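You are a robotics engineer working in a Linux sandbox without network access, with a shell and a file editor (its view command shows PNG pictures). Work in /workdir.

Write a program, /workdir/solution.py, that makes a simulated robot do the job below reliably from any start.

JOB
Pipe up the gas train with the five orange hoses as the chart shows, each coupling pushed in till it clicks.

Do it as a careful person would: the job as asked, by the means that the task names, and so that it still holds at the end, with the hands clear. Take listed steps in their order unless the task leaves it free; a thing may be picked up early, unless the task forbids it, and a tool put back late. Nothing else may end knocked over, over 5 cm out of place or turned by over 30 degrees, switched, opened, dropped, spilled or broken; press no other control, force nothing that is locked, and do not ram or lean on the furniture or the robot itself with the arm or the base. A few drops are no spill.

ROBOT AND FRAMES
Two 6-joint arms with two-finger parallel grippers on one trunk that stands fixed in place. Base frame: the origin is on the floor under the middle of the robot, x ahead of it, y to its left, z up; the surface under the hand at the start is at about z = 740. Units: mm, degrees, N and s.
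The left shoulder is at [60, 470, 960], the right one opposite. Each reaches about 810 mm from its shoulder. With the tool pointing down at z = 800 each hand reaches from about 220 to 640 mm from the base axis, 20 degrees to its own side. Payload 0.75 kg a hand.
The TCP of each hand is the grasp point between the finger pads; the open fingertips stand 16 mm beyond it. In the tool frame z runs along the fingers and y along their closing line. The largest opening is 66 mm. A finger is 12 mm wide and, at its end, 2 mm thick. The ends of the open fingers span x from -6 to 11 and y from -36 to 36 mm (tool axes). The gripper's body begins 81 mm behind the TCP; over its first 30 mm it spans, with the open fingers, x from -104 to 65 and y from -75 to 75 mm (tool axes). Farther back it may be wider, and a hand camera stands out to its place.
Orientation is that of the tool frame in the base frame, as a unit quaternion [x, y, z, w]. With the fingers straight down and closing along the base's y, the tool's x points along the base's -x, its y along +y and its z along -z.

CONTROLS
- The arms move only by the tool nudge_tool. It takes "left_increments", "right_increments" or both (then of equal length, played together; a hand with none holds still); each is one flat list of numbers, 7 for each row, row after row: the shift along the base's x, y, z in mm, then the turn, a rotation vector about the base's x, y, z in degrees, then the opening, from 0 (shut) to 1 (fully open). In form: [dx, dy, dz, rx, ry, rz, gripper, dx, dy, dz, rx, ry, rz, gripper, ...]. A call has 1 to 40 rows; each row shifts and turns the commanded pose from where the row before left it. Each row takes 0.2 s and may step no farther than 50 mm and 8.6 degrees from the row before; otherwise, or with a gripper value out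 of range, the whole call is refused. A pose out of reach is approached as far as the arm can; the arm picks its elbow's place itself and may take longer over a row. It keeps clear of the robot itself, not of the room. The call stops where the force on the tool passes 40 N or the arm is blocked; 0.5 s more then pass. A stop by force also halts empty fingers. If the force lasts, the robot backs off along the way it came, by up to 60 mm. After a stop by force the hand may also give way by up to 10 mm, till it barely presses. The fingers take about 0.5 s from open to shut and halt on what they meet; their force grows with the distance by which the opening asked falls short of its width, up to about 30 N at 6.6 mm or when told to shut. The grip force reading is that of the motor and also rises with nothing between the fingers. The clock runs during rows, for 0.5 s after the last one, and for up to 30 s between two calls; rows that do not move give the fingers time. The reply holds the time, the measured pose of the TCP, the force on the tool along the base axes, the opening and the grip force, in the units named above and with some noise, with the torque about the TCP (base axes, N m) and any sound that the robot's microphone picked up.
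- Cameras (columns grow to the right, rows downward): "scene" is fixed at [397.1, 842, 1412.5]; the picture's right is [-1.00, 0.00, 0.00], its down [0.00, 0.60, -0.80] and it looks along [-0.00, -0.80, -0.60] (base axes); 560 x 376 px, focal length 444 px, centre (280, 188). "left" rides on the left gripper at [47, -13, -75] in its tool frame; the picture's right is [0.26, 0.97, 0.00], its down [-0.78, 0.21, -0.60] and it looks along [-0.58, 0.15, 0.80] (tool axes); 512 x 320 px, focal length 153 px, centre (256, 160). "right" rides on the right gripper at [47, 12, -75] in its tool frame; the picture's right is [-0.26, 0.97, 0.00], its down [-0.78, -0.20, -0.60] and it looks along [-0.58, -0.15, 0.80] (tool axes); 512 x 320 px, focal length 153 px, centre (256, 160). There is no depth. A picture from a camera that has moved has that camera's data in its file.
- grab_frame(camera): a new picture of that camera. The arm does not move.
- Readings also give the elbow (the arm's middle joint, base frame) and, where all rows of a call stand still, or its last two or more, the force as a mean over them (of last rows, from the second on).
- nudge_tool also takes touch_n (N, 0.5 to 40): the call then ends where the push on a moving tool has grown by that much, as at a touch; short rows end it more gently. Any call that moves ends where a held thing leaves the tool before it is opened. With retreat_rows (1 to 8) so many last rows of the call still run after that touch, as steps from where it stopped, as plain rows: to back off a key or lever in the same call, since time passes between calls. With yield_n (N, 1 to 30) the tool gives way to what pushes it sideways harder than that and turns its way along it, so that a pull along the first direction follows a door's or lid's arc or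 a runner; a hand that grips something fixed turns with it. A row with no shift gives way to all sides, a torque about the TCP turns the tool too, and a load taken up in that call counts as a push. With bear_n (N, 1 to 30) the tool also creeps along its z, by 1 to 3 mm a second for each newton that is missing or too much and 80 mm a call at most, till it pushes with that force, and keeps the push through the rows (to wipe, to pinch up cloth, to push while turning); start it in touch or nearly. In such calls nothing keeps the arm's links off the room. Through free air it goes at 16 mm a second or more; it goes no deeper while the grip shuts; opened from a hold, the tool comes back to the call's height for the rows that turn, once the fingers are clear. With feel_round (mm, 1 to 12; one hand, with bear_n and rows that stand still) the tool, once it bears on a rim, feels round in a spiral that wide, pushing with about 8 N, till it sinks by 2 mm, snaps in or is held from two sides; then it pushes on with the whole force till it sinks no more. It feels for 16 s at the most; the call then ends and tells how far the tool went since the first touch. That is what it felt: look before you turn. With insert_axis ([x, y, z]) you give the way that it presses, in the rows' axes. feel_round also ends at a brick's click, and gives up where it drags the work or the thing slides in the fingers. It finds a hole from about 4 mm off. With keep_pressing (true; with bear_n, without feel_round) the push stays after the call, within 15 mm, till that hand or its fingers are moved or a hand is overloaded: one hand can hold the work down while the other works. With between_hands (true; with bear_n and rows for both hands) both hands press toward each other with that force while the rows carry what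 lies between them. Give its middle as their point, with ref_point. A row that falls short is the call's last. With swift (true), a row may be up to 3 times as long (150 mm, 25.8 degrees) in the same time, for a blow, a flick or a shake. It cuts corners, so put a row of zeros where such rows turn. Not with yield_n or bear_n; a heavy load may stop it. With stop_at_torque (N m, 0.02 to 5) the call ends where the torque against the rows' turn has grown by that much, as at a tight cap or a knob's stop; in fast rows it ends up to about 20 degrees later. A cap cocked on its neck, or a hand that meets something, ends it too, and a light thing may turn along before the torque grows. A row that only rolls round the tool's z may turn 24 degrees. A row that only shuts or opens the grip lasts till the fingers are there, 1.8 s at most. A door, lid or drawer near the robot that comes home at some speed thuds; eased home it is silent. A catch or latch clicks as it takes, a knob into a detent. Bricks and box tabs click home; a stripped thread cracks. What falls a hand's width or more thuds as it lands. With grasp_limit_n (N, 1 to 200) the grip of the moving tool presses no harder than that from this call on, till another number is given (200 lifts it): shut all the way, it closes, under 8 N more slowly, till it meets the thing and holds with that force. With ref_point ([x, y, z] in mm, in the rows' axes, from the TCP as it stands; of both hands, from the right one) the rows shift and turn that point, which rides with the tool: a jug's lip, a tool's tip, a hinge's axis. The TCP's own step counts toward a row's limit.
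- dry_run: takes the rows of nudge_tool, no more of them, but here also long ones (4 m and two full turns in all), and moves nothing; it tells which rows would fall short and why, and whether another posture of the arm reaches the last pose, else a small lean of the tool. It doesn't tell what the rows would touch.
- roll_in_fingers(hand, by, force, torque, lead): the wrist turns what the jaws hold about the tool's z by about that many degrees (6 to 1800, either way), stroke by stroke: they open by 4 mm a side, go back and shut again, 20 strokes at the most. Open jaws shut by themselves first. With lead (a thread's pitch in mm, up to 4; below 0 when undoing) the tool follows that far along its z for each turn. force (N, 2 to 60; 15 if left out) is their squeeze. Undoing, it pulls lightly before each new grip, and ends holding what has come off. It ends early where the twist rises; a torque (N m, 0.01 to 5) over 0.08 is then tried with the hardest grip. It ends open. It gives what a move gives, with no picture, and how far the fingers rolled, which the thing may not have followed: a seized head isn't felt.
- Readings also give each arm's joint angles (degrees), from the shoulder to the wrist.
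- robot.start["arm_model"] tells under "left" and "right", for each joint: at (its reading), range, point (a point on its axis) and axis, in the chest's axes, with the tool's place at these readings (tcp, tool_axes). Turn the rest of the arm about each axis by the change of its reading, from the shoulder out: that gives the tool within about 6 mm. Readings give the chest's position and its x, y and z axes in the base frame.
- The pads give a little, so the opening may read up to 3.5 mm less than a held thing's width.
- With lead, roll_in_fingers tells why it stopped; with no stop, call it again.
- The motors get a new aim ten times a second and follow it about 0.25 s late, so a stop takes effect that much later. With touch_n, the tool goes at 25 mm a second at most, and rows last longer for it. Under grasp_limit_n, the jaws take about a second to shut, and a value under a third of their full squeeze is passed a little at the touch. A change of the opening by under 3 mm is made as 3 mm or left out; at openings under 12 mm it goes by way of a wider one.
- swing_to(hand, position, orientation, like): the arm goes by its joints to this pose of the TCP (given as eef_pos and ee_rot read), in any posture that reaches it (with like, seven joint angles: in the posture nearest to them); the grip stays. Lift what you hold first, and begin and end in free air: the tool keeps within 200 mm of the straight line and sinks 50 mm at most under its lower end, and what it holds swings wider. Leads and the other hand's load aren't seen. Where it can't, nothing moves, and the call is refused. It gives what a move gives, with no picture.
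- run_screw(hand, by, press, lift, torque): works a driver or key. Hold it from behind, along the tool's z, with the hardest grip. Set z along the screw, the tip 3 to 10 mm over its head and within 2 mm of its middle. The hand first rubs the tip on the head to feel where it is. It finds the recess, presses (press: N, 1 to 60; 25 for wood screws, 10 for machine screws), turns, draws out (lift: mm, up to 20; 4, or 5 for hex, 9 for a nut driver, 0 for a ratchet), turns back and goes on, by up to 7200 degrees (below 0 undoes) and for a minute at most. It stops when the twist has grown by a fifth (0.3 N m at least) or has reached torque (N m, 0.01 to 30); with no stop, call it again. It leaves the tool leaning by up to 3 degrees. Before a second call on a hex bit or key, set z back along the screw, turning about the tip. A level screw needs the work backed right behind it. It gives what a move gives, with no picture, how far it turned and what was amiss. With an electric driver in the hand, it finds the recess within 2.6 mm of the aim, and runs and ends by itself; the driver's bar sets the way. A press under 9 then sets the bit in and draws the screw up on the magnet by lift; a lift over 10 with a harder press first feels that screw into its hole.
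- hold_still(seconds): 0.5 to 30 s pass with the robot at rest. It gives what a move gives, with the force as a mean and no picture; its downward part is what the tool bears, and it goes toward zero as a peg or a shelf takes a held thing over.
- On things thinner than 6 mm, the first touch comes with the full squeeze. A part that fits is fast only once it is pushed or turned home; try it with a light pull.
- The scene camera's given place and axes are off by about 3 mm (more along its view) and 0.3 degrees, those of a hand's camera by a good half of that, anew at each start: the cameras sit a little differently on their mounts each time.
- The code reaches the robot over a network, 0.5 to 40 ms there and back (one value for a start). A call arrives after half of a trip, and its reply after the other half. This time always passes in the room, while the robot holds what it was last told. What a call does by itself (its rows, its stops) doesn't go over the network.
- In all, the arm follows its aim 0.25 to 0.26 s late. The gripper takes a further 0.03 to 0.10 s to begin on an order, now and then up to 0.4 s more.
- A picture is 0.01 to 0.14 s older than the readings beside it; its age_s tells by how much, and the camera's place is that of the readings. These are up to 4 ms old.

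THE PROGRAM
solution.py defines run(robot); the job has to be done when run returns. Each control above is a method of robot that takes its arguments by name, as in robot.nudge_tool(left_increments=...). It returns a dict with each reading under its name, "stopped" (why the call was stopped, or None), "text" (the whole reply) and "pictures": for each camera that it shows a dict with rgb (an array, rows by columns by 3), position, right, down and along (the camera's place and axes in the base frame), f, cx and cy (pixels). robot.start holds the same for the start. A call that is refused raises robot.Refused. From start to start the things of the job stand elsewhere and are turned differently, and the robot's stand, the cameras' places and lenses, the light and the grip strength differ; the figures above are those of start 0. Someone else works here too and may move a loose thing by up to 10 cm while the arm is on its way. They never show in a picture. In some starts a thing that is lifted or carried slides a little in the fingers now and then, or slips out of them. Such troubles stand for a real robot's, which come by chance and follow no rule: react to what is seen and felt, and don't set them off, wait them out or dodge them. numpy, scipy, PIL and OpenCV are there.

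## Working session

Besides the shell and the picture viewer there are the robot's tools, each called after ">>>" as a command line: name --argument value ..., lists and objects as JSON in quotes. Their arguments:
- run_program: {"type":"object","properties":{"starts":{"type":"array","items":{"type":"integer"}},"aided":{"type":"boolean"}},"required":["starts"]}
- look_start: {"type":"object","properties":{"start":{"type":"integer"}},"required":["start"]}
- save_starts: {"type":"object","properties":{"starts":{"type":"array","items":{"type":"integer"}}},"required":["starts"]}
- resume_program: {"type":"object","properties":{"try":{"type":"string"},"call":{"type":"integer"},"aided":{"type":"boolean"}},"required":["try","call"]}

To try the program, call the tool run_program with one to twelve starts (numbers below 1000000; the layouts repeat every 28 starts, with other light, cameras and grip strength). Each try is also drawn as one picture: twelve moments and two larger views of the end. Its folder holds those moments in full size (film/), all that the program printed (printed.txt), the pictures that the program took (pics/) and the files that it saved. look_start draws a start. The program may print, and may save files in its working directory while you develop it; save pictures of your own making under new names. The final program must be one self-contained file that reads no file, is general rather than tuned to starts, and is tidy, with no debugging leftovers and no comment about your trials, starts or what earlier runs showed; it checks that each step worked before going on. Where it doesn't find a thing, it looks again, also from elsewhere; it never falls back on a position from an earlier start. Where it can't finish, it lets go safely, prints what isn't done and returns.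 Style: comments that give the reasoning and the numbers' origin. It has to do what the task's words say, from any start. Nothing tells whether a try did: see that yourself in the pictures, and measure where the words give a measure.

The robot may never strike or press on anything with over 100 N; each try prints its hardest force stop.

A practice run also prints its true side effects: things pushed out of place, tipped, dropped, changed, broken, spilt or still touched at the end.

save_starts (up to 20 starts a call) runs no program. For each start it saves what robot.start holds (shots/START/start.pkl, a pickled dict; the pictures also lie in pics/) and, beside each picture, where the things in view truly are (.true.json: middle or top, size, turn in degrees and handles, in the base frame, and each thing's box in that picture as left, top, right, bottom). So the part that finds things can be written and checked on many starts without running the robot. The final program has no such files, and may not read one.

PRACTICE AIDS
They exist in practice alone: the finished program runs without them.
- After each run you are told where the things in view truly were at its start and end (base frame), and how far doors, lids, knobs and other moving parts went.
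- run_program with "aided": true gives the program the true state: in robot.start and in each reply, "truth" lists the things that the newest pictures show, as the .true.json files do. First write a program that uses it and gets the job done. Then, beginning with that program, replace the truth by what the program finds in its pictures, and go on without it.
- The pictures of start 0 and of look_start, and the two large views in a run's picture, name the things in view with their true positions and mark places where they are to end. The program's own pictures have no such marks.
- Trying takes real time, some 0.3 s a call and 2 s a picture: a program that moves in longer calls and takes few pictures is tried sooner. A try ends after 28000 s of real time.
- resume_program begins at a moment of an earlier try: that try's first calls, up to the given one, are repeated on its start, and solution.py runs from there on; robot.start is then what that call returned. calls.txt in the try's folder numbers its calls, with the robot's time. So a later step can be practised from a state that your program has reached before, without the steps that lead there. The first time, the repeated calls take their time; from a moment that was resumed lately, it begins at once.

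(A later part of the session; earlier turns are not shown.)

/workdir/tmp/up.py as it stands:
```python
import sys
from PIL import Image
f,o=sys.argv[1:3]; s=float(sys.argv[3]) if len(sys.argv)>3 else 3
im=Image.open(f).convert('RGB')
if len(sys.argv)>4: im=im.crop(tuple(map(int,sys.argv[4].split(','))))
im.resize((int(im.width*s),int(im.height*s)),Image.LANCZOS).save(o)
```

View /workdir/tmp/a.png

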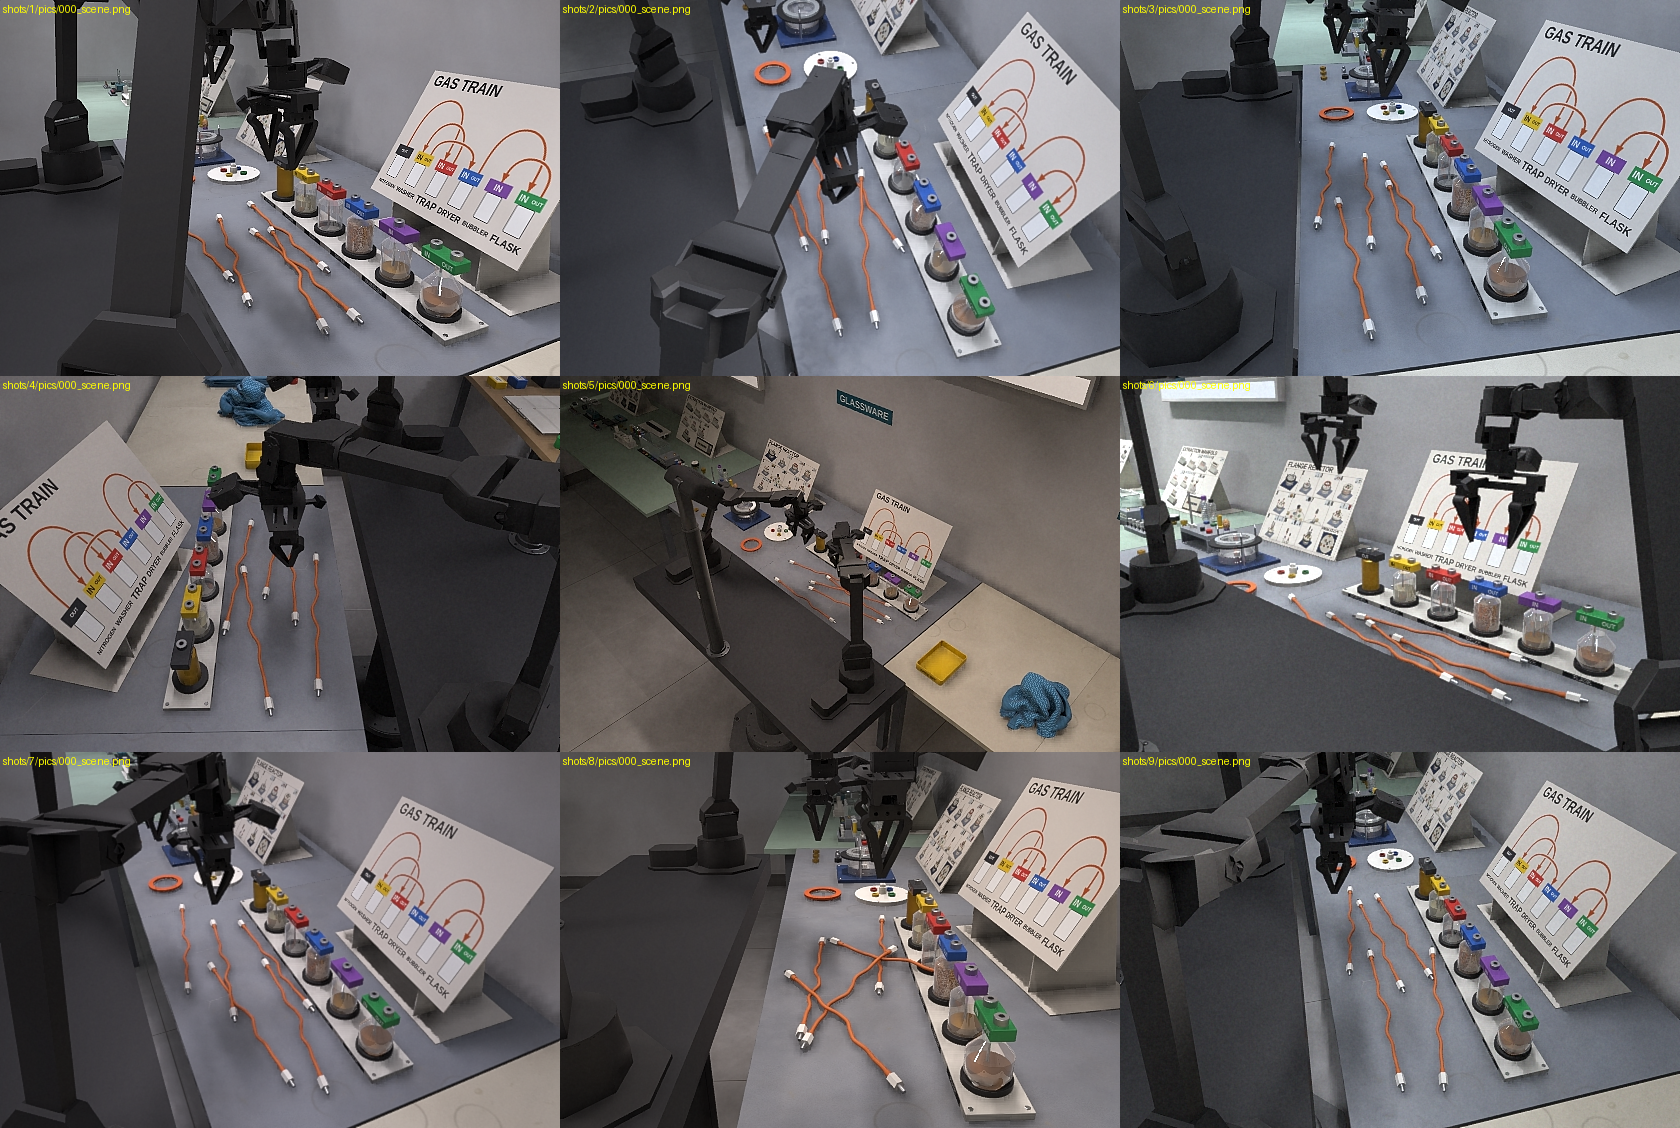

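View /workdir/tmp/b.png

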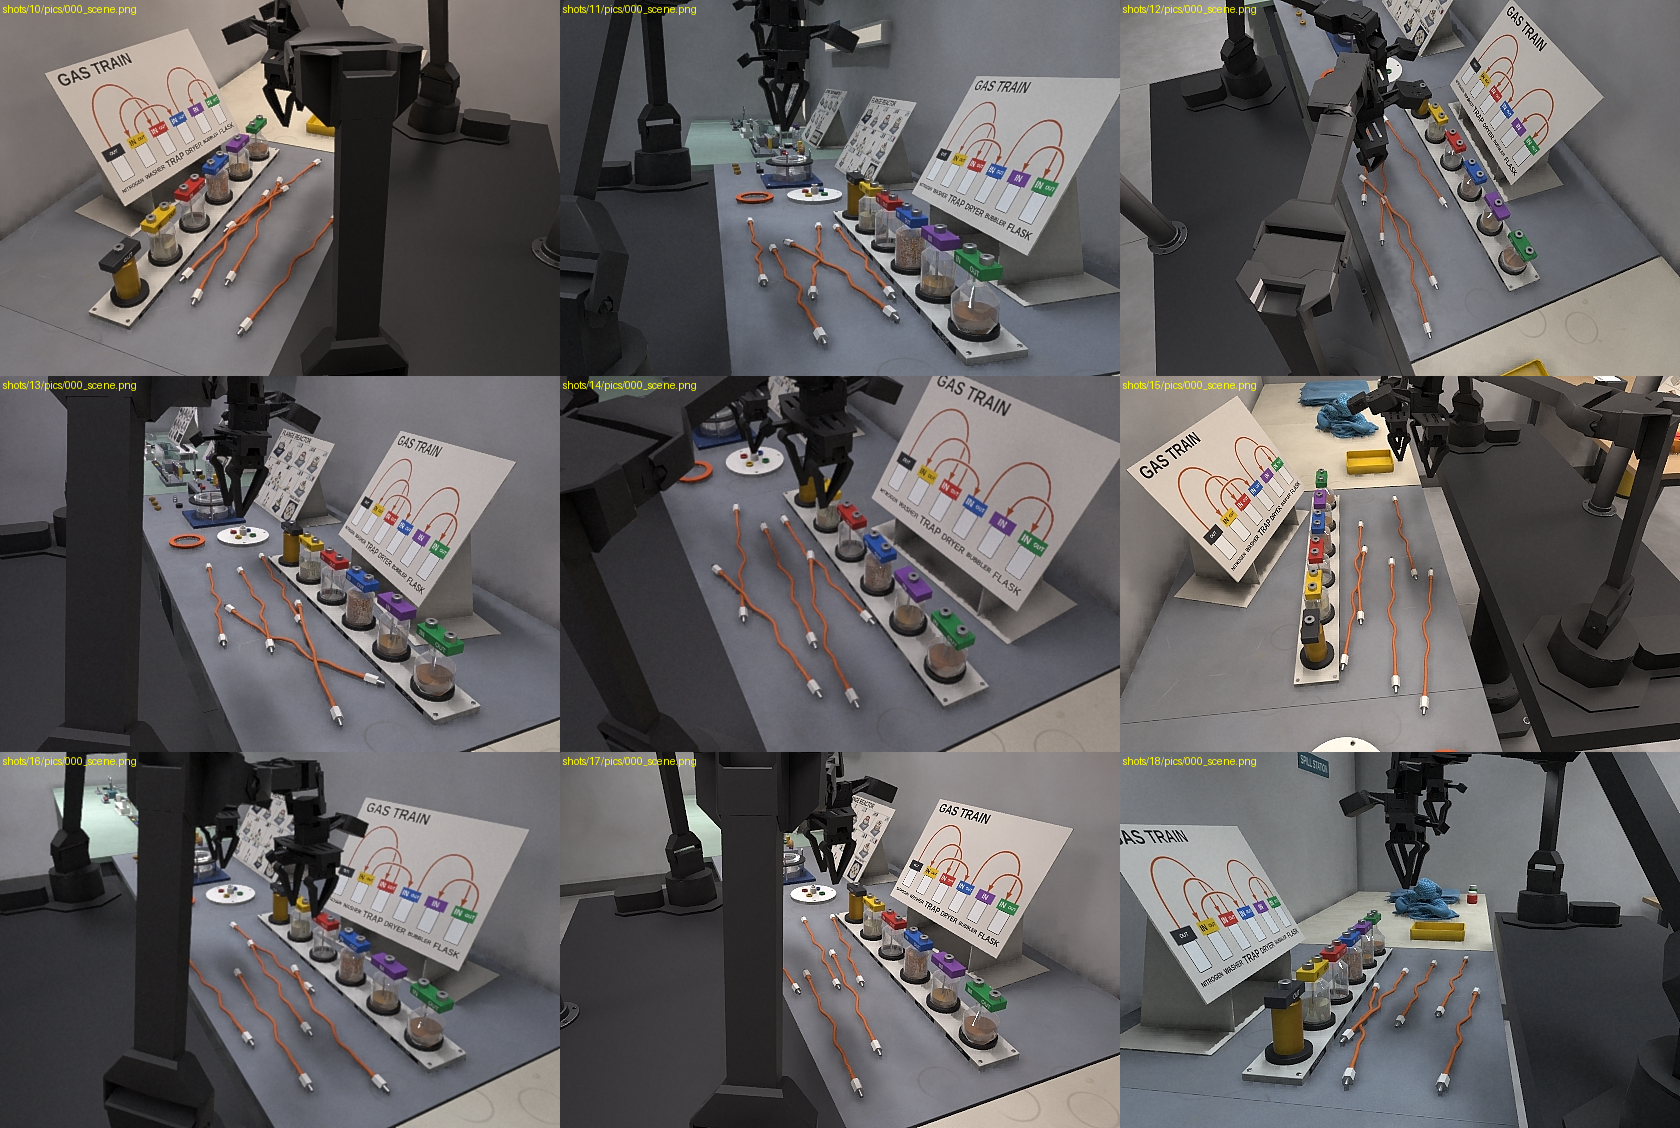

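View /workdir/tmp/c.png

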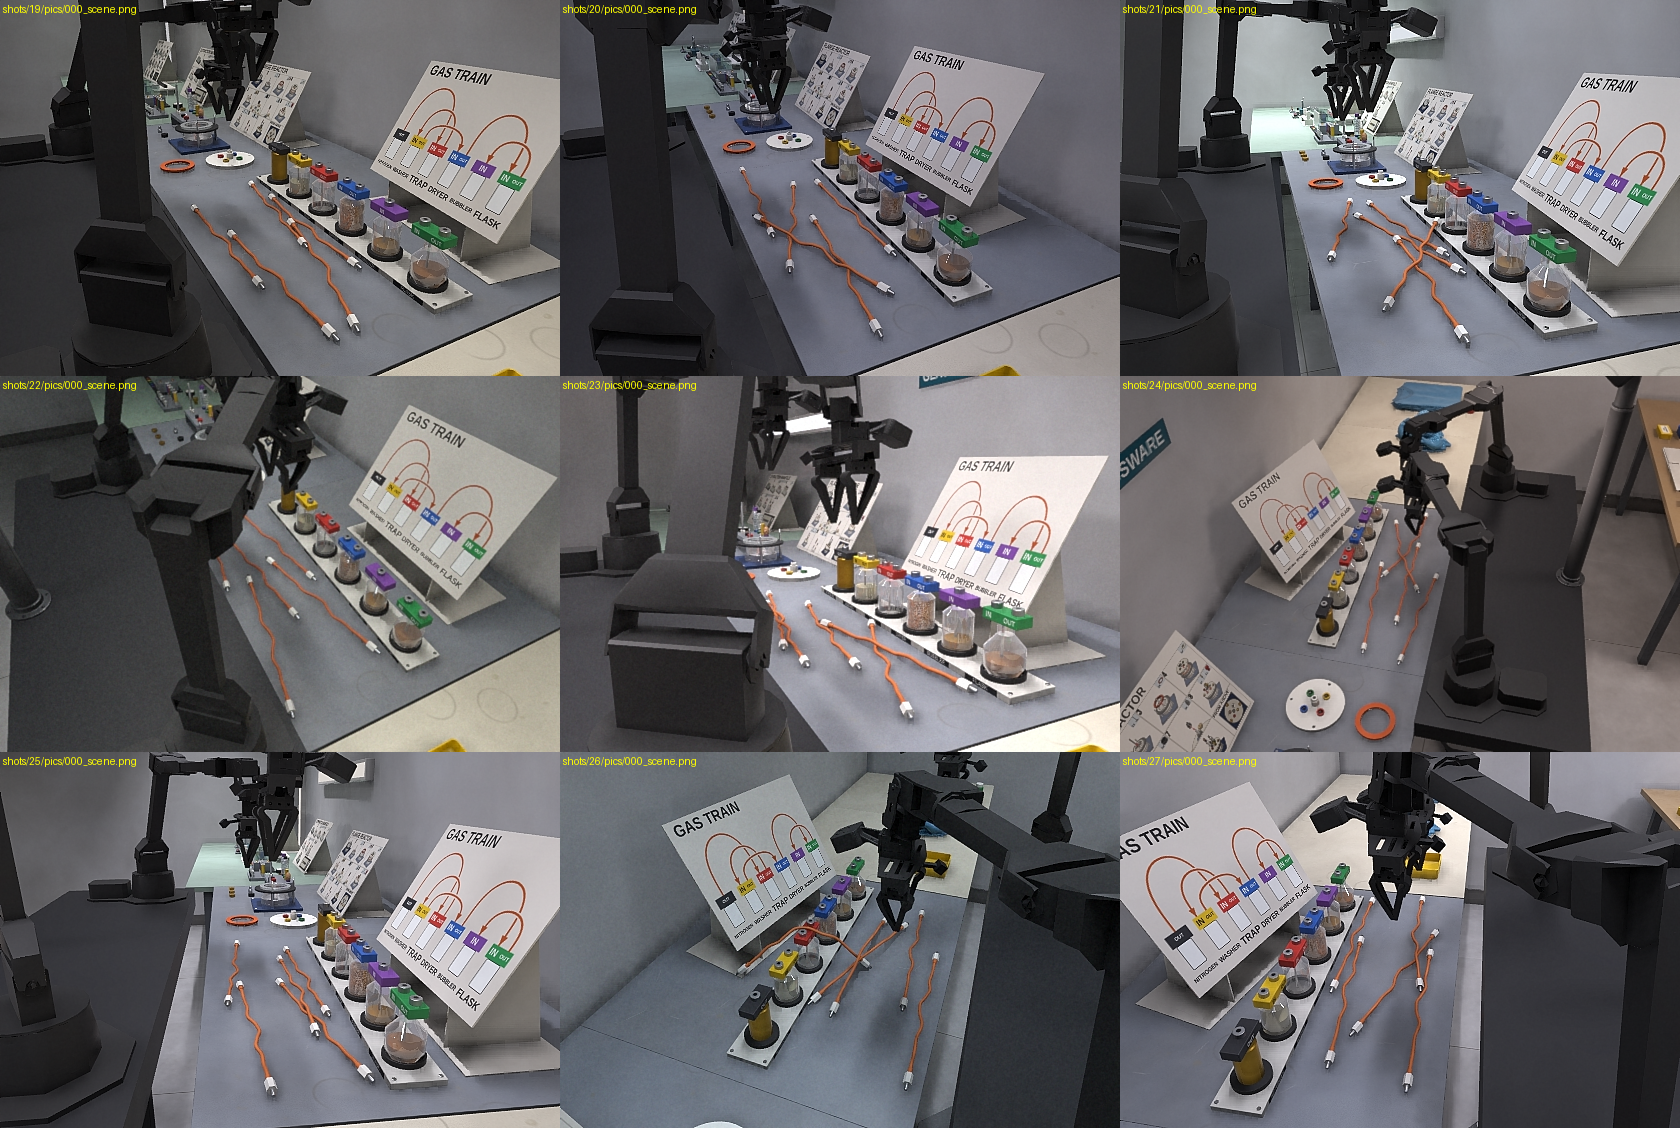

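```bash
cd /workdir; python3 - <<'E'
import json,pickle,numpy as np
for s in range(28):
    seen={}
    for c in ['scene','left','right']:
        for t in json.load(open(f'shots/{s}/pics/000_{c}.true.json'))['things']:
            seen[(t['name'],tuple(t['centre']))]=t
    st=pickle.load(open(f'shots/{s}/start.pkl','rb'))
    ch=[t for t in seen.values() if t['name']=='hose chart']
    print(s,'chart',[(t['centre'],t['yaw']) for t in ch],'cam',st['pictures']['scene']['position'],st['pictures']['scene']['f'],st['pictures']['left']['f'],st['pictures']['right']['f'],st['arm_model']['left']['point'][1],st['chest position'], set(t['name'] for t in seen.values())-{'hose chart','gas hose','hose coupling'})
    print('    ',' '.join('(%d,%d,%d|%d,%d)'%(*t['centre'],t['yaw'],t['tilt']) for t in seen.values() if t['name']=='hose coupling'))
E
python3 tmp/up.py shots/6/pics/000_scene.png tmp/a.png 4.5 200,150,540,340;python3 tmp/up.py shots/8/pics/000_scene.png tmp/b.png 4.5 200,130,500,376
```

```text
0 chart [([755.0, 175.0, 913.0], -107.0)] cam [ 397.1  842.  1412.5] 444.3 152.8 152.8 [60.0, 470.0, 0.0] [-0.1, -0.1, 959.9] set()
     (273,341,747|3,90) (295,-21,747|-177,90) (412,197,747|-10,90) (343,-160,747|168,90) (487,301,747|5,90) (464,-58,747|169,90) (444,81,747|-5,90) (427,-282,747|180,90) (440,369,747|6,90) (493,10,748|-169,87)
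1 chart [([763.0, -70.0, 913.0], -92.0)] cam [  41.7 -732.2 1197.3] 487.6 152.8 152.8 [60.0, 470.0, 0.0] [0.0, 0.1, 960.1] set()
     (266,390,747|3,90) (288,28,747|-177,90) (403,187,747|8,90) (429,-174,747|-179,90) (358,298,747|-11,90) (291,-59,747|169,90) (441,178,748|-11,87) (370,-178,747|169,90) (459,348,747|1,90) (464,-15,747|-179,90)
2 chart [([767.0, 20.0, 913.0], -92.0)] cam [ 227.4 -533.4 1593. ] 471.5 152.8 152.8 [60.0, 470.0, 0.0] [0.1, 0.0, 960.0] set()
     (276,384,747|3,90) (298,22,747|-177,90) (313,188,747|1,90) (320,-175,747|-179,90) (394,387,747|-8,90) (346,27,747|172,90) (472,176,747|-17,87) (393,-178,747|174,90) (407,319,747|13,90) (491,-34,747|-167,90)
3 chart [([712.0, -187.0, 913.0], -75.0)] cam [ 235.9 -931.2 1261.1] 478.8 152.8 152.8 [60.0, 470.0, 0.0] [-0.1, 0.0, 959.9] set()
     (260,233,747|-7,90) (214,-128,747|173,90) (259,-59,747|4,90) (282,-422,747|-176,90) (378,99,747|7,90) (421,-262,747|-173,90) (375,-1,747|0,90) (372,-364,747|180,90) (337,151,747|-4,90) (309,-211,747|176,90)
4 chart [([738.0, 95.0, 913.0], -103.0)] cam [ 383.4  736.3 1472.6] 417.3 152.8 152.8 [60.0, 470.0, 0.0] [-0.0, 0.2, 960.0] set()
     (307,314,747|-4,90) (283,-48,747|176,90) (345,146,747|-1,90) (339,-217,747|179,90) (497,169,747|-7,90) (455,-192,747|173,90) (411,68,747|-7,90) (365,-292,747|173,90) (402,352,747|10,90) (467,-5,747|-170,90)
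5 chart [([708.0, -130.0, 913.0], -89.0)] cam [ -791.4 -1237.8  2347.8] 516.5 152.8 152.8 [60.0, 470.0, 0.0] [0.2, 0.2, 959.8] set()
     (261,227,747|0,90) (262,-136,747|-180,90) (439,69,747|-4,90) (439,-294,747|-176,90) (365,96,747|23,89) (500,-242,747|-162,90) (333,74,747|11,90) (400,-283,747|-169,90) (392,274,747|17,90) (495,-74,747|-163,90)
6 chart [([665.0, 141.0, 913.0], -94.0)] cam [-339.4 -540.4 1211.6] 516.5 152.8 152.8 [60.0, 470.0, 0.0] [-0.1, -0.0, 959.9] set()
     (351,466,747|-19,90) (372,209,747|-15,90) (320,-149,747|177,90) (343,308,747|-10,90) (304,-54,747|176,90) (361,119,747|-2,90) (396,-242,747|-166,90) (385,254,747|16,90) (450,-103,747|-174,90)
7 chart [] cam [ 167.6 -784.7 1378.9] 442.9 152.8 152.8 [60.0, 470.0, 0.0] [0.3, -0.1, 960.0] set()
     (347,347,747|-11,90) (277,-9,747|169,90) (348,41,747|5,90) (380,-321,747|-175,90) (406,228,747|-8,90) (344,-130,748|168,86) (469,3,747|-2,90) (432,-358,747|171,90) (476,194,747|4,90) (497,-168,747|-175,90)
8 chart [] cam [ 345.2 -929.6 1192.4] 511.6 152.8 152.8 [60.0, 470.0, 0.0] [0.2, -0.1, 960.0] {'yellow tray'}
     (334,121,747|-4,90) (302,-241,747|174,90) (481,52,755|-36,87) (311,-265,747|164,90) (363,120,747|43,90) (273,-44,748|30,86) (434,-368,747|-156,90) (483,260,747|-7,90) (439,-101,747|173,90)
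9 chart [] cam [ 222.5 -728.4 1406.9] 421.6 152.8 152.8 [60.0, 470.0, 0.0] [-0.0, 0.1, 959.9] set()
     (340,388,747|-9,90) (286,29,747|171,90) (343,68,747|-2,90) (330,-295,747|178,90) (356,304,747|5,90) (389,-57,747|-175,90) (494,40,747|-14,90) (405,-312,747|166,90) (413,327,747|8,90) (463,-33,747|-172,90)
10 chart [([678.0, -73.0, 913.0], -99.0)] cam [  22.8  746.5 1366.7] 450.8 152.8 152.8 [60.0, 470.0, 0.0] [-0.1, -0.0, 960.1] set()
     (278,281,747|-9,90) (221,-78,747|171,90) (356,186,747|4,90) (397,-175,751|-171,91) (438,209,748|-14,87) (372,-146,748|176,84) (429,41,748|-16,85) (339,-310,747|163,90) (391,252,748|9,90) (407,-108,748|-179,94)
11 chart [] cam [ 176.7 -804.3 1097.1] 511.7 152.8 152.8 [60.0, 470.0, 0.0] [0.0, 0.1, 959.9] set()
     (253,389,747|-1,90) (245,26,747|179,90) (283,180,747|3,90) (301,-183,747|-177,90) (441,287,747|0,90) (439,-77,747|180,90) (319,205,748|22,87) (416,-143,747|-170,90) (403,308,747|-11,90) (318,-45,747|168,90)
12 chart [([742.0, 45.0, 913.0], -93.0)] cam [ 150.5 -583.5 1629.8] 376.7 152.8 152.8 [60.0, 470.0, 0.0] [-0.1, 0.2, 959.9] set()
     (401,332,747|-21,90) (270,-6,747|159,90) (323,-34,749|-1,92) (293,-395,747|173,90) (399,201,747|-18,90) (276,-140,747|161,90) (289,55,755|20,83) (353,-298,747|-179,90) (435,264,747|6,90) (473,-97,747|-174,90)
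13 chart [] cam [  82.6 -732.7 1237. ] 479.3 152.8 152.8 [60.0, 470.0, 0.0] [-0.2, 0.1, 960.1] {'reactor lid'}
     (346,408,747|-10,90) (283,50,747|170,90) (332,164,747|14,90) (481,-165,747|-144,90) (417,355,747|-4,90) (360,-2,748|167,87) (477,129,749|-33,81) (385,-221,747|172,87) (501,426,747|-8,90) (452,67,747|172,90)
14 chart [([711.0, -157.0, 913.0], -83.0)] cam [ 106.4 -800.8 1431.8] 516.5 152.8 152.8 [60.0, 470.0, 0.0] [0.0, 0.1, 960.0] set()
     (338,248,747|-15,90) (243,-103,747|165,91) (235,41,748|14,84) (295,-316,747|-175,90) (373,143,747|-6,90) (334,-218,747|174,90) (423,-7,753|-22,94) (343,-359,747|177,90) (425,151,747|-2,90) (448,-211,747|-172,90)
15 chart [([757.0, -46.0, 913.0], -107.0)] cam [ 442.   869.3 1439.1] 399.8 152.8 152.8 [60.0, 470.0, 0.0] [-0.1, -0.2, 960.1] set()
     (351,475,747|-12,90) (277,119,747|168,90) (319,113,747|2,90) (332,-250,747|-178,90) (400,424,747|-4,90) (373,62,747|176,90) (463,245,748|0,87) (449,-118,747|176,90) (501,362,747|-9,90) (443,3,747|171,90)
16 chart [([750.0, -39.0, 913.0], -80.0)] cam [  26.7 -780.7 1294.2] 449.8 152.8 152.8 [60.0, 470.0, 0.0] [-0.1, -0.0, 960.1] set()
     (258,189,747|2,90) (272,-173,747|-178,90) (342,46,747|-4,90) (314,-316,747|176,90) (426,163,747|-10,90) (384,-198,747|175,90) (460,-13,756|-13,94) (421,-372,747|-180,90) (428,285,747|5,90) (458,-77,747|-175,91)
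17 chart [] cam [  45.5 -715.1 1275.5] 424.2 152.8 152.8 [60.0, 470.0, 0.0] [-0.1, -0.1, 959.9] set()
     (221,427,747|3,90) (237,65,747|-177,90) (277,113,747|-4,90) (251,-250,747|176,90) (362,410,747|-5,90) (329,49,747|175,90) (369,184,747|-8,90) (321,-175,747|172,90) (449,398,747|-10,90) (384,40,747|170,90)
18 chart [([726.0, -6.0, 913.0], -89.0)] cam [ 243.   781.8 1079.4] 454.6 152.8 152.8 [60.0, 470.0, 0.0] [-0.1, 0.2, 960.2] set()
     (274,232,747|-7,90) (230,-129,747|173,90) (297,-11,747|-7,90) (256,-372,747|173,90) (439,116,748|-10,87) (398,-245,747|176,90) (364,43,747|-5,90) (335,-319,747|176,90) (403,236,747|6,90) (443,-125,747|-174,90)
19 chart [] cam [  23.6 -856.6 1201.4] 445.0 152.8 152.8 [60.0, 470.0, 0.0] [-0.0, -0.1, 960.1] set()
     (288,131,747|1,90) (294,-232,747|-179,90) (319,-40,747|2,90) (335,-403,747|-177,90) (488,106,747|-5,90) (485,-257,747|-179,90) (461,-48,747|-8,90) (380,-402,747|164,90) (479,220,747|-8,90) (438,-141,747|173,90)
20 chart [] cam [  95.1 -783.4 1259.3] 429.5 152.8 152.8 [60.0, 470.0, 0.0] [0.0, 0.0, 960.0] set()
     (303,378,747|-2,90) (287,15,747|178,91) (276,78,752|25,89) (421,-255,748|-157,88) (475,210,747|3,90) (493,-153,747|-178,90) (393,29,747|-2,90) (363,-333,747|175,90) (408,224,747|-18,90) (286,-119,747|163,90)
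21 chart [] cam [ 163.2 -879.1 1113.3] 469.2 152.8 152.8 [60.0, 470.0, 0.0] [-0.1, -0.1, 960.1] set()
     (371,314,747|-16,90) (270,-34,747|164,90) (524,63,759|-33,92) (328,-243,747|148,90) (369,186,747|21,90) (481,-159,747|-164,90) (417,10,747|2,90) (405,-353,747|178,90) (419,280,747|8,90) (483,-77,747|-166,90)
22 chart [] cam [  22.5 -756.3 1462.8] 402.4 152.8 152.8 [60.0, 470.0, 0.0] [-0.1, 0.0, 960.1] set()
     (276,319,747|-10,90) (214,-38,747|170,90) (274,-48,747|-10,90) (210,-406,747|170,90) (284,166,747|6,90) (326,-195,747|-173,90) (355,-2,747|13,90) (434,-357,747|-167,90) (364,259,747|9,90) (423,-99,747|-171,90)
23 chart [([710.0, -11.0, 913.0], -95.0)] cam [  27.8 -774.6 1078.7] 498.6 152.8 152.8 [60.0, 470.0, 0.0] [0.1, -0.0, 960.2] set()
     (370,409,747|-11,90) (290,55,747|164,90) (493,89,747|-25,90) (366,-251,747|162,90) (341,327,747|-7,88) (299,-34,747|174,90) (409,133,747|14,90) (486,-223,747|-169,89) (427,280,747|-13,90) (372,-79,747|173,90)
24 chart [([702.0, -24.0, 913.0], -105.0)] cam [  67.9 1258.2 1963.4] 516.5 152.8 152.8 [60.0, 470.0, 0.0] [0.0, 0.1, 959.9] set()
     (263,357,747|-7,90) (219,-3,747|173,90) (272,64,748|31,86) (416,-267,747|-162,90) (308,212,747|1,90) (308,-151,747|-179,90) (392,15,747|-25,90) (313,-336,747|179,90) (379,339,747|6,90) (415,-22,747|-174,90)
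25 chart [([728.0, -213.0, 913.0], -90.0)] cam [ 287.7 -964.6 1146. ] 447.6 152.8 152.8 [60.0, 470.0, 0.0] [-0.1, -0.1, 959.9] set()
     (310,234,747|-4,90) (282,-128,747|176,90) (309,-56,747|5,90) (340,-418,747|-175,90) (416,96,747|5,90) (435,-267,748|-180,86) (399,-51,747|14,90) (485,-403,747|-166,90) (442,165,747|4,90) (470,-197,747|-175,90)
26 chart [] cam [ 225.2  691.6 1399.4] 407.7 152.8 152.8 [60.0, 470.0, 0.0] [0.0, 0.0, 960.0] set()
     (259,240,747|2,90) (272,-123,747|-178,90) (311,58,747|5,90) (344,-304,747|-175,90) (429,-29,758|-86,45) (690,95,761|139,48) (447,126,750|-29,73) (434,-230,749|-166,79) (497,112,749|-46,77) (377,-226,748|179,81)
27 chart [([736.0, -75.0, 913.0], -102.0)] cam [ 234.9  685.4 1378.6] 444.5 152.8 152.8 [60.0, 470.0, 0.0] [0.0, 0.0, 960.4] set()
     (295,206,747|0,90) (296,-157,747|-180,90) (307,-46,748|12,86) (346,-405,747|-179,90) (410,102,747|-18,90) (295,-243,747|162,90) (488,-10,747|-1,90) (484,-373,747|179,90) (440,181,747|5,90) (470,-181,747|-175,90)
```

View /workdir/tmp/a.png

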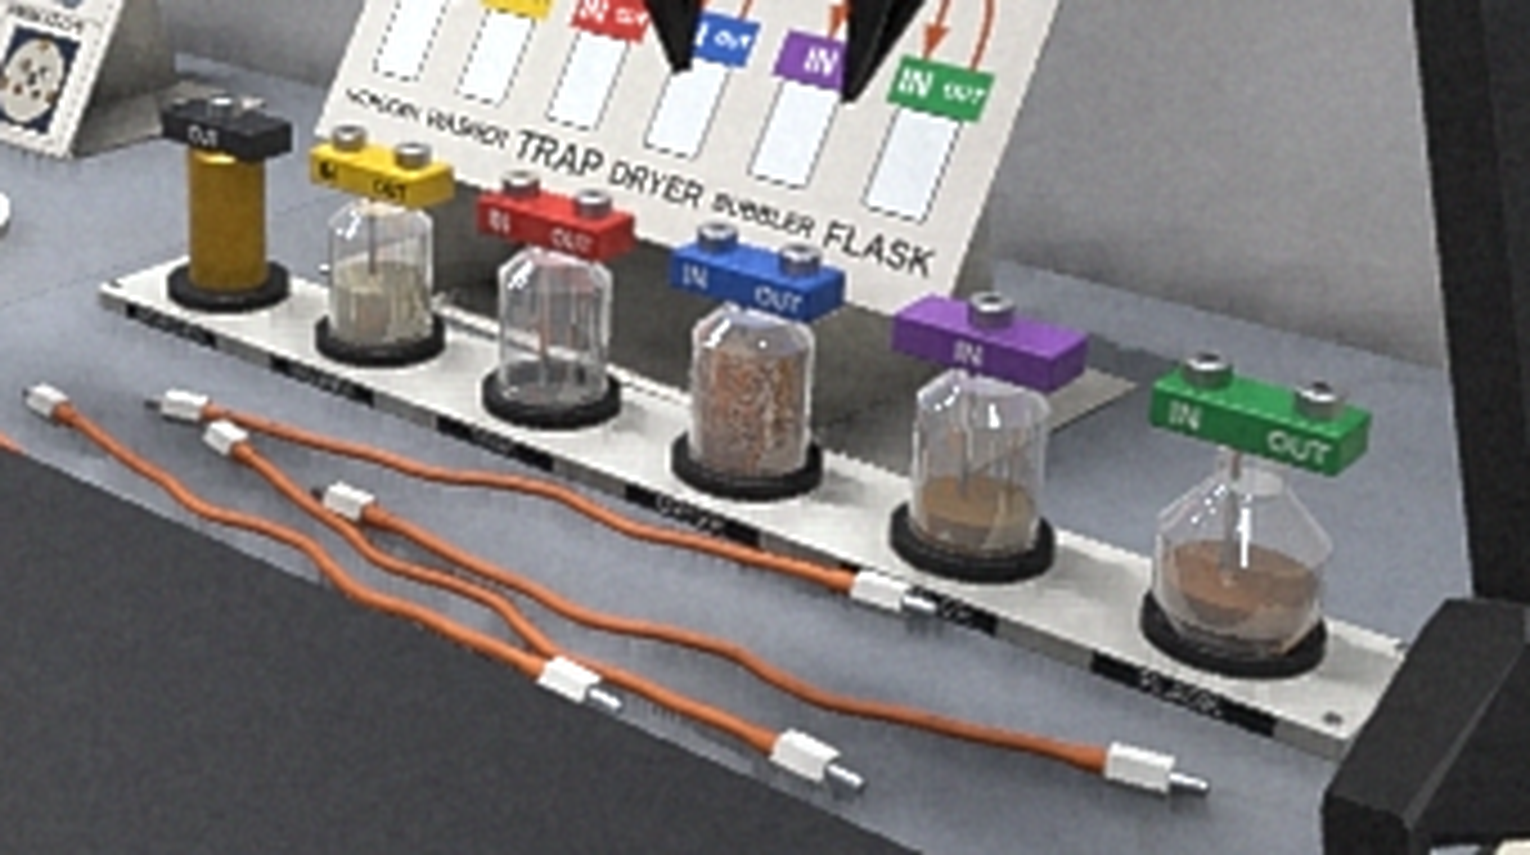

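View /workdir/tmp/b.png

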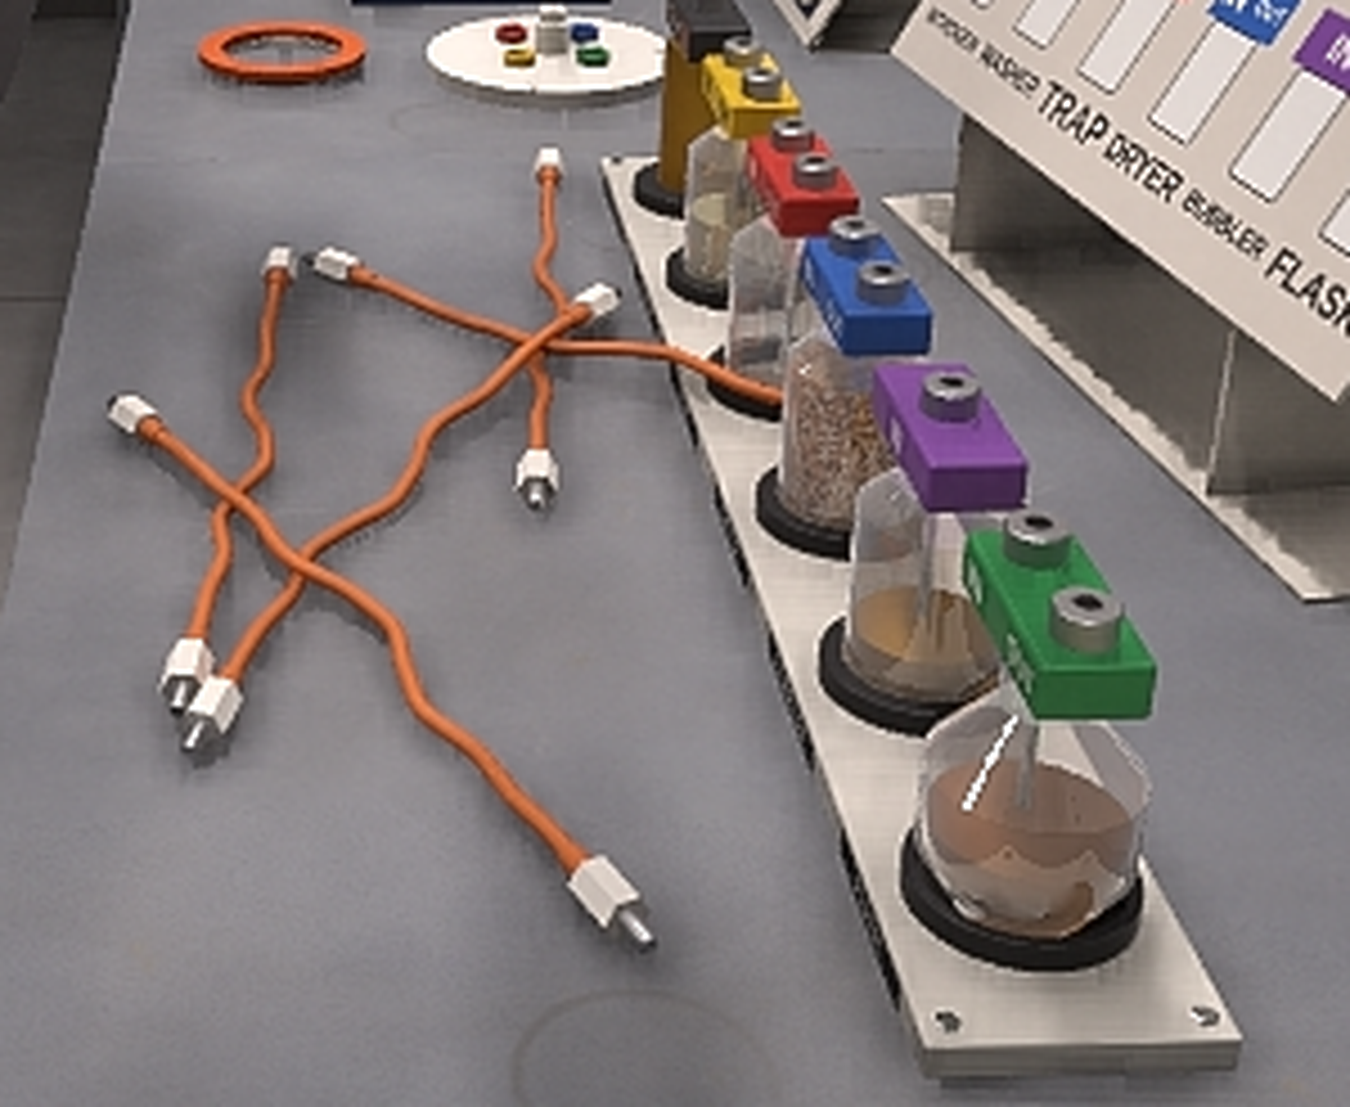

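```bash
cd /workdir; cat > tmp/geo.py <<'E'
import pickle,numpy as np
from scipy.optimize import least_squares
def cam(s,c='scene'): return pickle.load(open(f'shots/{s}/start.pkl','rb'))['pictures'][c]
def proj(c,P):
    d=np.atleast_2d(P)-c['position']; z=d@c['along']
    return np.c_[c['cx']+c['f']*(d@c['right'])/z, c['cy']+c['f']*(d@c['down'])/z]
def hit(c,u,v,z):
    r=c['along']+(u-c['cx'])/c['f']*c['right']+(v-c['cy'])/c['f']*c['down']
    return c['position']+r*(z-c['position'][2])/r[2]
obs={0:(np.array([(541,820),(568,705),(580,653),(595,584),(604,545),(619,488),(626,455),(640,395),(651,340),(657,318)])/3,
        {'FL':(628/3,1043/3),'BL':(472/3,1043/3),'FR':(717/3,403/3)}),
     6:(np.array([(224,102),(348,132),(412,149),(522,177),(593,196),(718,231),(800,253),(992,301),(1207,362),(1318,392)])/4.5+[200,150],
        {'FL':(99/4.5+200,290/4.5+150),'BR':(1415/4.5+200,640/4.5+150)}),
     8:(np.array([(np.nan,np.nan),(742,46),(762,74),(793,127),(815,164),(852,228),(884,273),(951,386),(1038,525),(1088,607)])/4.5+[200,130],
        {'FR':(925/4.5+200,1050/4.5+130),'BR':(1241/4.5+200,1043/4.5+130),'FL':(600/4.5+200,158/4.5+130)})}
def model(p,i):
    S,d,zt,L,W,zp=p[:6]; x,y,a=p[6+3*i:9+3*i]
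    u=np.array([-np.sin(a),np.cos(a),0]); n=np.array([np.cos(a),np.sin(a),0]); o=np.array([x,y,0])
    ss=[2.5*S,1.5*S+d,1.5*S-d,.5*S+d,.5*S-d,-.5*S+d,-.5*S-d,-1.5*S,-2.5*S+d,-2.5*S-d]
    P=np.array([o+u*s+[0,0,zt] for s in ss])
    C={a+b:o+n*(W/2 if a=='B' else -W/2)+u*(L/2 if b=='L' else -L/2)+[0,0,zp] for a in 'FB' for b in 'LR'}
    return P,C
def res(p):
    r=[(p[5]-748)*.5]
    for i,(s,(so,co)) in enumerate(obs.items()):
        c=cam(s);P,C=model(p,i)
        r+=list(np.nan_to_num(proj(c,P)-so).ravel())
        for k,v in co.items(): r+=list(proj(c,C[k])[0]-v)
    return r
f=least_squares(res,[100,20,860,600,80,748]+[550,0,0]*3)
print(f.x.round(2),np.abs(f.fun).max())
c=cam(0)
for z in (830,833,840,880,900): print(z,hit(c,1031/3,198/3,z),hit(c,1295/3,1100/3,z),hit(c,1170/3,280/3,z))
print(hit(c,998/3,385/3,740),hit(c,1140/3,1120/3,740))
E
python3 tmp/geo.py
```

```text
[115.22  22.23 861.85 699.41  87.96 746.93 558.87  55.89   0.   500.9
  57.9    0.   561.17 -82.21   0.  ] 2.7390488333057874
830 [ 174.82351105 -619.8680579   830.        ] [180.66519332 492.36932072 830.        ] [  59.83425    -403.70329141  830.        ]
833 [ 175.96828266 -612.33912369  833.        ] [181.77987902 494.16999375 833.        ] [  61.57124099 -397.28765214  833.        ]
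840 [ 178.63941644 -594.77161055  840.        ] [184.38081232 498.37156415 840.        ] [  65.62421996 -382.31782718  840.        ]
880 [ 193.90303799 -494.38582117  880.        ] [199.24328831 522.38053783 880.        ] [  88.78409978 -296.77597026  880.        ]
900 [ 201.53484877 -444.19292647  900.        ] [206.67452631 534.38502467 900.        ] [ 100.3640397 -254.0050418  900.       ]
[ 232.39157796 -349.92267158  740.        ] [234.026141   449.74798252 740.        ]
```

```bash
cd /workdir; cat > tmp/camerr.py <<'E'
import pickle,json,numpy as np
from scipy.optimize import least_squares
from scipy.spatial.transform import Rotation as Ro
np.set_printoptions(precision=1,suppress=True,linewidth=150)
for s in range(28):
  st=pickle.load(open(f'shots/{s}/start.pkl','rb'))
  for h in ['left','right','scene']:
    c=st['pictures'][h]; H,W=c['rgb'].shape[:2]
    T=[t for t in json.load(open(f'shots/{s}/pics/000_{h}.true.json'))['things'] if t['name']=='hose coupling' and t['box'][0]>1 and t['box'][1]>1 and t['box'][2]<W-2 and t['box'][3]<H-2]
    if len(T)<5: continue
    P=np.array([t['centre'] for t in T]); uv=np.array([[(t['box'][0]+t['box'][2])/2,(t['box'][1]+t['box'][3])/2] for t in T])
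    R0=np.c_[c['right'],c['down'],c['along']]
    def res(p):
        R=Ro.from_rotvec(np.radians(p[:3])).as_matrix()@R0
        d=(P-c['position']-p[3:])@R
        return np.r_[(d[:,:2]/d[:,2:]*c['f']+[c['cx'],c['cy']]-uv).ravel(),p[3:]/20]
    f=least_squares(res,np.zeros(6))
    out=f'{s} {h} n={len(T)} rot {f.x[:3]} pos {f.x[3:]} res {np.abs(f.fun[:-3]).max():.1f} before {np.abs(res(np.zeros(6))).max():.1f}'
    if h!='scene':
        tcp=np.array(st[h+'_eef_pos']); out+=f" tcp err {f.x[3:]+Ro.from_rotvec(np.radians(f.x[:3])).apply(tcp-c['position'])-(tcp-c['position'])}"
        print(out)
E
python3 tmp/camerr.py
```

```text
0 left n=7 rot [-1.6  0.9  1.6] pos [4.4 3.9 5.1] res 0.5 before 4.8 tcp err [2.8 3.  4. ]Traceback (most recent call last):
  File "/workdir/tmp/camerr.py", line 9, in <module>
    T=[t for t in json.load(open(f'shots/{s}/pics/000_{h}.true.json'))['things'] if t['name']=='hose coupling' and t['box'][0]>1 and t['box'][1]>1 and t['box'][2]<W-2 and t['box'][3]<H-2]
                                                                                                                   ~^^^^^^^
KeyError: 'box'
```

```bash
cd /workdir; sed -i "s/t\['name'\]=='hose coupling' and t/t['name']=='hose coupling' and 'box' in t and t/" tmp/camerr.py; python3 tmp/camerr.py
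```

```text
0 left n=7 rot [-1.6  0.9  1.6] pos [4.4 3.9 5.1] res 0.5 before 4.8 tcp err [2.8 3.  4. ]
0 right n=8 rot [-5.4 -0.7 -2.9] pos [7.4 6.8 0.9] res 3.4 before 46.8 tcp err [ 7.4 -2.7  3.1]
1 left n=9 rot [ 3.3  1.  -3.3] pos [ 4.4  5.9 -3.3] res 0.5 before 17.7 tcp err [ 3.9  7.5 -3.3]
1 right n=8 rot [-2.5 -4.6  4.7] pos [-15.    7.6  -8.7] res 3.3 before 14.9 tcp err [-7.9  8.5 -4. ]
2 left n=9 rot [ 2.4 -1.  -2.8] pos [ 0.8  3.4 -1.4] res 0.4 before 13.3 tcp err [2.7 4.3 0. ]
2 right n=7 rot [ 1.6 -2.1 -1.6] pos [-5.1  3.  -2.3] res 0.6 before 9.7 tcp err [-2.6  3.8 -0.9]
3 left n=9 rot [-0.4  2.4 -3. ] pos [3.  4.8 3.8] res 0.5 before 18.4 tcp err [0.5 1.9 1.8]
3 right n=7 rot [-0.4  2.  -1.1] pos [ 2.1 -1.6  1.9] res 0.4 before 6.3 tcp err [-0.9 -2.9  0.5]
4 left n=7 rot [-1.6  2.2 -2.4] pos [-0.9  4.7  3. ] res 0.3 before 18.7 tcp err [-3.3  0.7  1. ]
4 right n=9 rot [-0.8  2.7 -5.6] pos [ 1.4 -1.7  4.7] res 2.7 before 22.9 tcp err [-3.9 -7.1  2.9]
5 left n=8 rot [ 1.2 -3.4 -3.2] pos [-5.3 -5.7 -4.9] res 0.6 before 13.1 tcp err [-0.1 -6.9 -1.7]
5 right n=9 rot [-0.2 -1.9  2.2] pos [-3.   2.8  1.6] res 2.3 before 9.6 tcp err [0.1 4.3 3.3]
6 left n=6 rot [ 1.1 -0.7 -0.2] pos [-2.   0.9  2.1] res 0.3 before 5.4 tcp err [-0.9  2.1  3. ]
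6 right n=7 rot [-0.1  2.   1.8] pos [ -0.7 -11.4   0.8] res 0.7 before 13.9 tcp err [ -3.  -10.2  -0.7]
7 left n=9 rot [-0.8  0.   1.4] pos [-5.  -2.   0.7] res 0.5 before 4.9 tcp err [-5.4 -2.   0.5]
7 right n=7 rot [ 2.   1.5 -3.9] pos [-1.2  4.7  0.7] res 0.3 before 11.3 tcp err [-4.2  4.4 -0.9]
8 left n=5 rot [-2.2 -2.8 -2.3] pos [-8.9 -2.7  0.8] res 0.6 before 34.8 tcp err [-4.8 -7.5  2.8]
9 left n=6 rot [ 0.8  0.  -1.9] pos [ 1.6  1.9 -1.6] res 0.4 before 4.4 tcp err [ 2.   1.4 -1.4]
9 right n=8 rot [ 3.5  0.6 -4.7] pos [-8.1  3.6  3.9] res 0.5 before 22.7 tcp err [-9.9  4.6  2.6]
10 left n=10 rot [-1.3 -1.5  0.3] pos [-1.8 -7.7 -4.2] res 0.5 before 9.7 tcp err [ 0.1 -9.1 -3.2]
10 right n=9 rot [-1.2 -0.5 -1.1] pos [ 3.8  1.  -3.3] res 0.4 before 13.1 tcp err [ 4.2 -1.4 -2.6]
11 left n=10 rot [ 1.4  2.3 -0.9] pos [0.7 4.6 3.2] res 0.6 before 10.3 tcp err [-2.2  5.8  1.7]
11 right n=8 rot [ 3.9 -0.9  2.7] pos [-8.1  1.8 -5.2] res 0.4 before 27.4 tcp err [-6.5  9.2 -5.1]
12 left n=5 rot [ 3.3 -1.2 -0.9] pos [ 4.3 -0.6 -6.2] res 0.4 before 14.8 tcp err [ 6.1  2.9 -4.3]
12 right n=10 rot [ 0.  -1.1  0.7] pos [0.4 2.8 2.3] res 0.4 before 4.9 tcp err [2.  3.4 3.1]
13 left n=5 rot [-3.1  0.9 -1.4] pos [4.5 4.9 3.2] res 0.3 before 17.5 tcp err [ 3.5 -0.4  1.9]
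13 right n=6 rot [-0.1  2.4 -2.7] pos [-0.6 -7.7  0.8] res 0.5 before 13.8 tcp err [ -4.5 -10.   -1.1]
14 left n=6 rot [-2.1  2.  -2.4] pos [0.4 5.1 5.3] res 0.4 before 20.2 tcp err [-1.7  0.4  3.4]
14 right n=7 rot [-1.8 -0.5 -1.2] pos [ 1.5  0.8 -0. ] res 0.3 before 17.2 tcp err [ 1.8 -2.6  0.8]
15 left n=9 rot [ 0.9 -3.5  1.1] pos [-4.1 -8.4 -2.1] res 1.4 before 12.1 tcp err [ 0.2 -6.3  1. ]
15 right n=7 rot [ 1.2 -0.3 -2.6] pos [-4.4  4.  -2.5] res 0.5 before 8.7 tcp err [-4.7  3.5 -2.6]
16 left n=5 rot [-0.6  0.7 -4.5] pos [-0.3  4.3  2.8] res 0.5 before 17.2 tcp err [-0.3 -0.1  2.1]
16 right n=6 rot [-3.4 -1.2  1.3] pos [ 2.9  1.3 -3.8] res 0.6 before 25.4 tcp err [ 4.8 -2.1 -1.9]
17 left n=9 rot [ 1.5 -0.6  3.2] pos [-2.3 -4.2 -2.2] res 0.5 before 15.1 tcp err [-2.4  0.3 -1.3]
17 right n=8 rot [ 1.  -2.6 -3.5] pos [ 0.6  7.5 -5. ] res 0.3 before 22.0 tcp err [ 3.1  5.9 -3.1]
18 left n=7 rot [ 1.5 -1.4 -1.5] pos [ 2.2 -3.7 -2.8] res 0.5 before 11.1 tcp err [ 4.4 -3.1 -1.3]
18 right n=7 rot [-2.2 -0.8 -0.5] pos [ 2.6 -2.3 -3.7] res 0.3 before 17.9 tcp err [ 3.6 -5.7 -2.5]
19 left n=5 rot [-0.8 -1.  -0.5] pos [ 1.3 -0.7 -4.5] res 0.3 before 5.6 tcp err [ 2.7 -2.1 -3.9]
19 right n=9 rot [-0.3  0.9  0.8] pos [ 0.4 -2.8 -3.1] res 1.4 before 5.5 tcp err [-0.7 -2.7 -3.7]
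20 left n=8 rot [-0.3  0.1  1. ] pos [ 2.  -0.6  1.9] res 0.5 before 4.1 tcp err [ 1.6 -0.2  1.7]
20 right n=9 rot [-1.4 -3.5 -1. ] pos [-1.6  2.9 -5.7] res 0.4 before 16.3 tcp err [ 2.7  0.2 -2.4]
21 left n=7 rot [-3.6  2.5  3. ] pos [-0.9  2.8  6.2] res 0.9 before 30.5 tcp err [-5.   0.2  3.4]
21 right n=8 rot [-2.2 -2.9 -1.4] pos [-3.4  7.5 -5.8] res 1.9 before 22.4 tcp err [ 0.2  3.3 -2.8]
22 left n=8 rot [0.3 0.2 1.2] pos [-1.2 -0.5 -0. ] res 0.5 before 5.3 tcp err [-1.8  0.9 -0.1]
22 right n=9 rot [ 1.6 -0.8 -0.1] pos [-3.2  2.1 -0.6] res 0.6 before 12.2 tcp err [-2.2  4.1 -0.3]
23 left n=10 rot [ 0.3 -0.4 -0.4] pos [-1.9 -1.3  3.1] res 0.7 before 1.8 tcp err [-1.3 -1.3  3.5]
23 right n=5 rot [-3.7 -1.8  2.9] pos [ 0.5 -2.  -6.6] res 0.3 before 16.4 tcp err [ 3.6 -4.5 -4.1]
24 left n=7 rot [ 2.4 -0.5 -0.4] pos [ 1.3 -2.4 -3.1] res 0.6 before 13.1 tcp err [ 2.   0.4 -2.1]
24 right n=5 rot [-0.3 -1.9 -1. ] pos [-1.2  4.1 -3.2] res 0.4 before 6.2 tcp err [ 1.1  2.9 -1.6]
25 left n=7 rot [1.1 0.1 0.3] pos [ 4.6  0.8 -4.1] res 0.4 before 13.2 tcp err [ 4.4  2.5 -3.8]
25 right n=9 rot [-1.1  1.9  0.3] pos [ 6.3 -2.7 -0.7] res 0.4 before 10.0 tcp err [ 3.9 -3.9 -1.9]
26 left n=7 rot [0.5 0.  1. ] pos [3.3 1.8 0.8] res 2.4 before 7.8 tcp err [3.  3.2 0.9]
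26 right n=7 rot [ 2.1  1.8 -1.5] pos [3.6 0.2 6.4] res 1.8 before 9.8 tcp err [0.8 1.8 4.6]
27 left n=6 rot [-0.3 -0.7 -0.2] pos [ 5.9  1.  -2.3] res 0.4 before 6.0 tcp err [ 6.9  0.4 -1.8]
27 right n=7 rot [-0.4  1.3  2.6] pos [ 4.7 -4.4 -0.3] res 0.5 before 8.9 tcp err [ 3.6 -2.9 -1.2]
```

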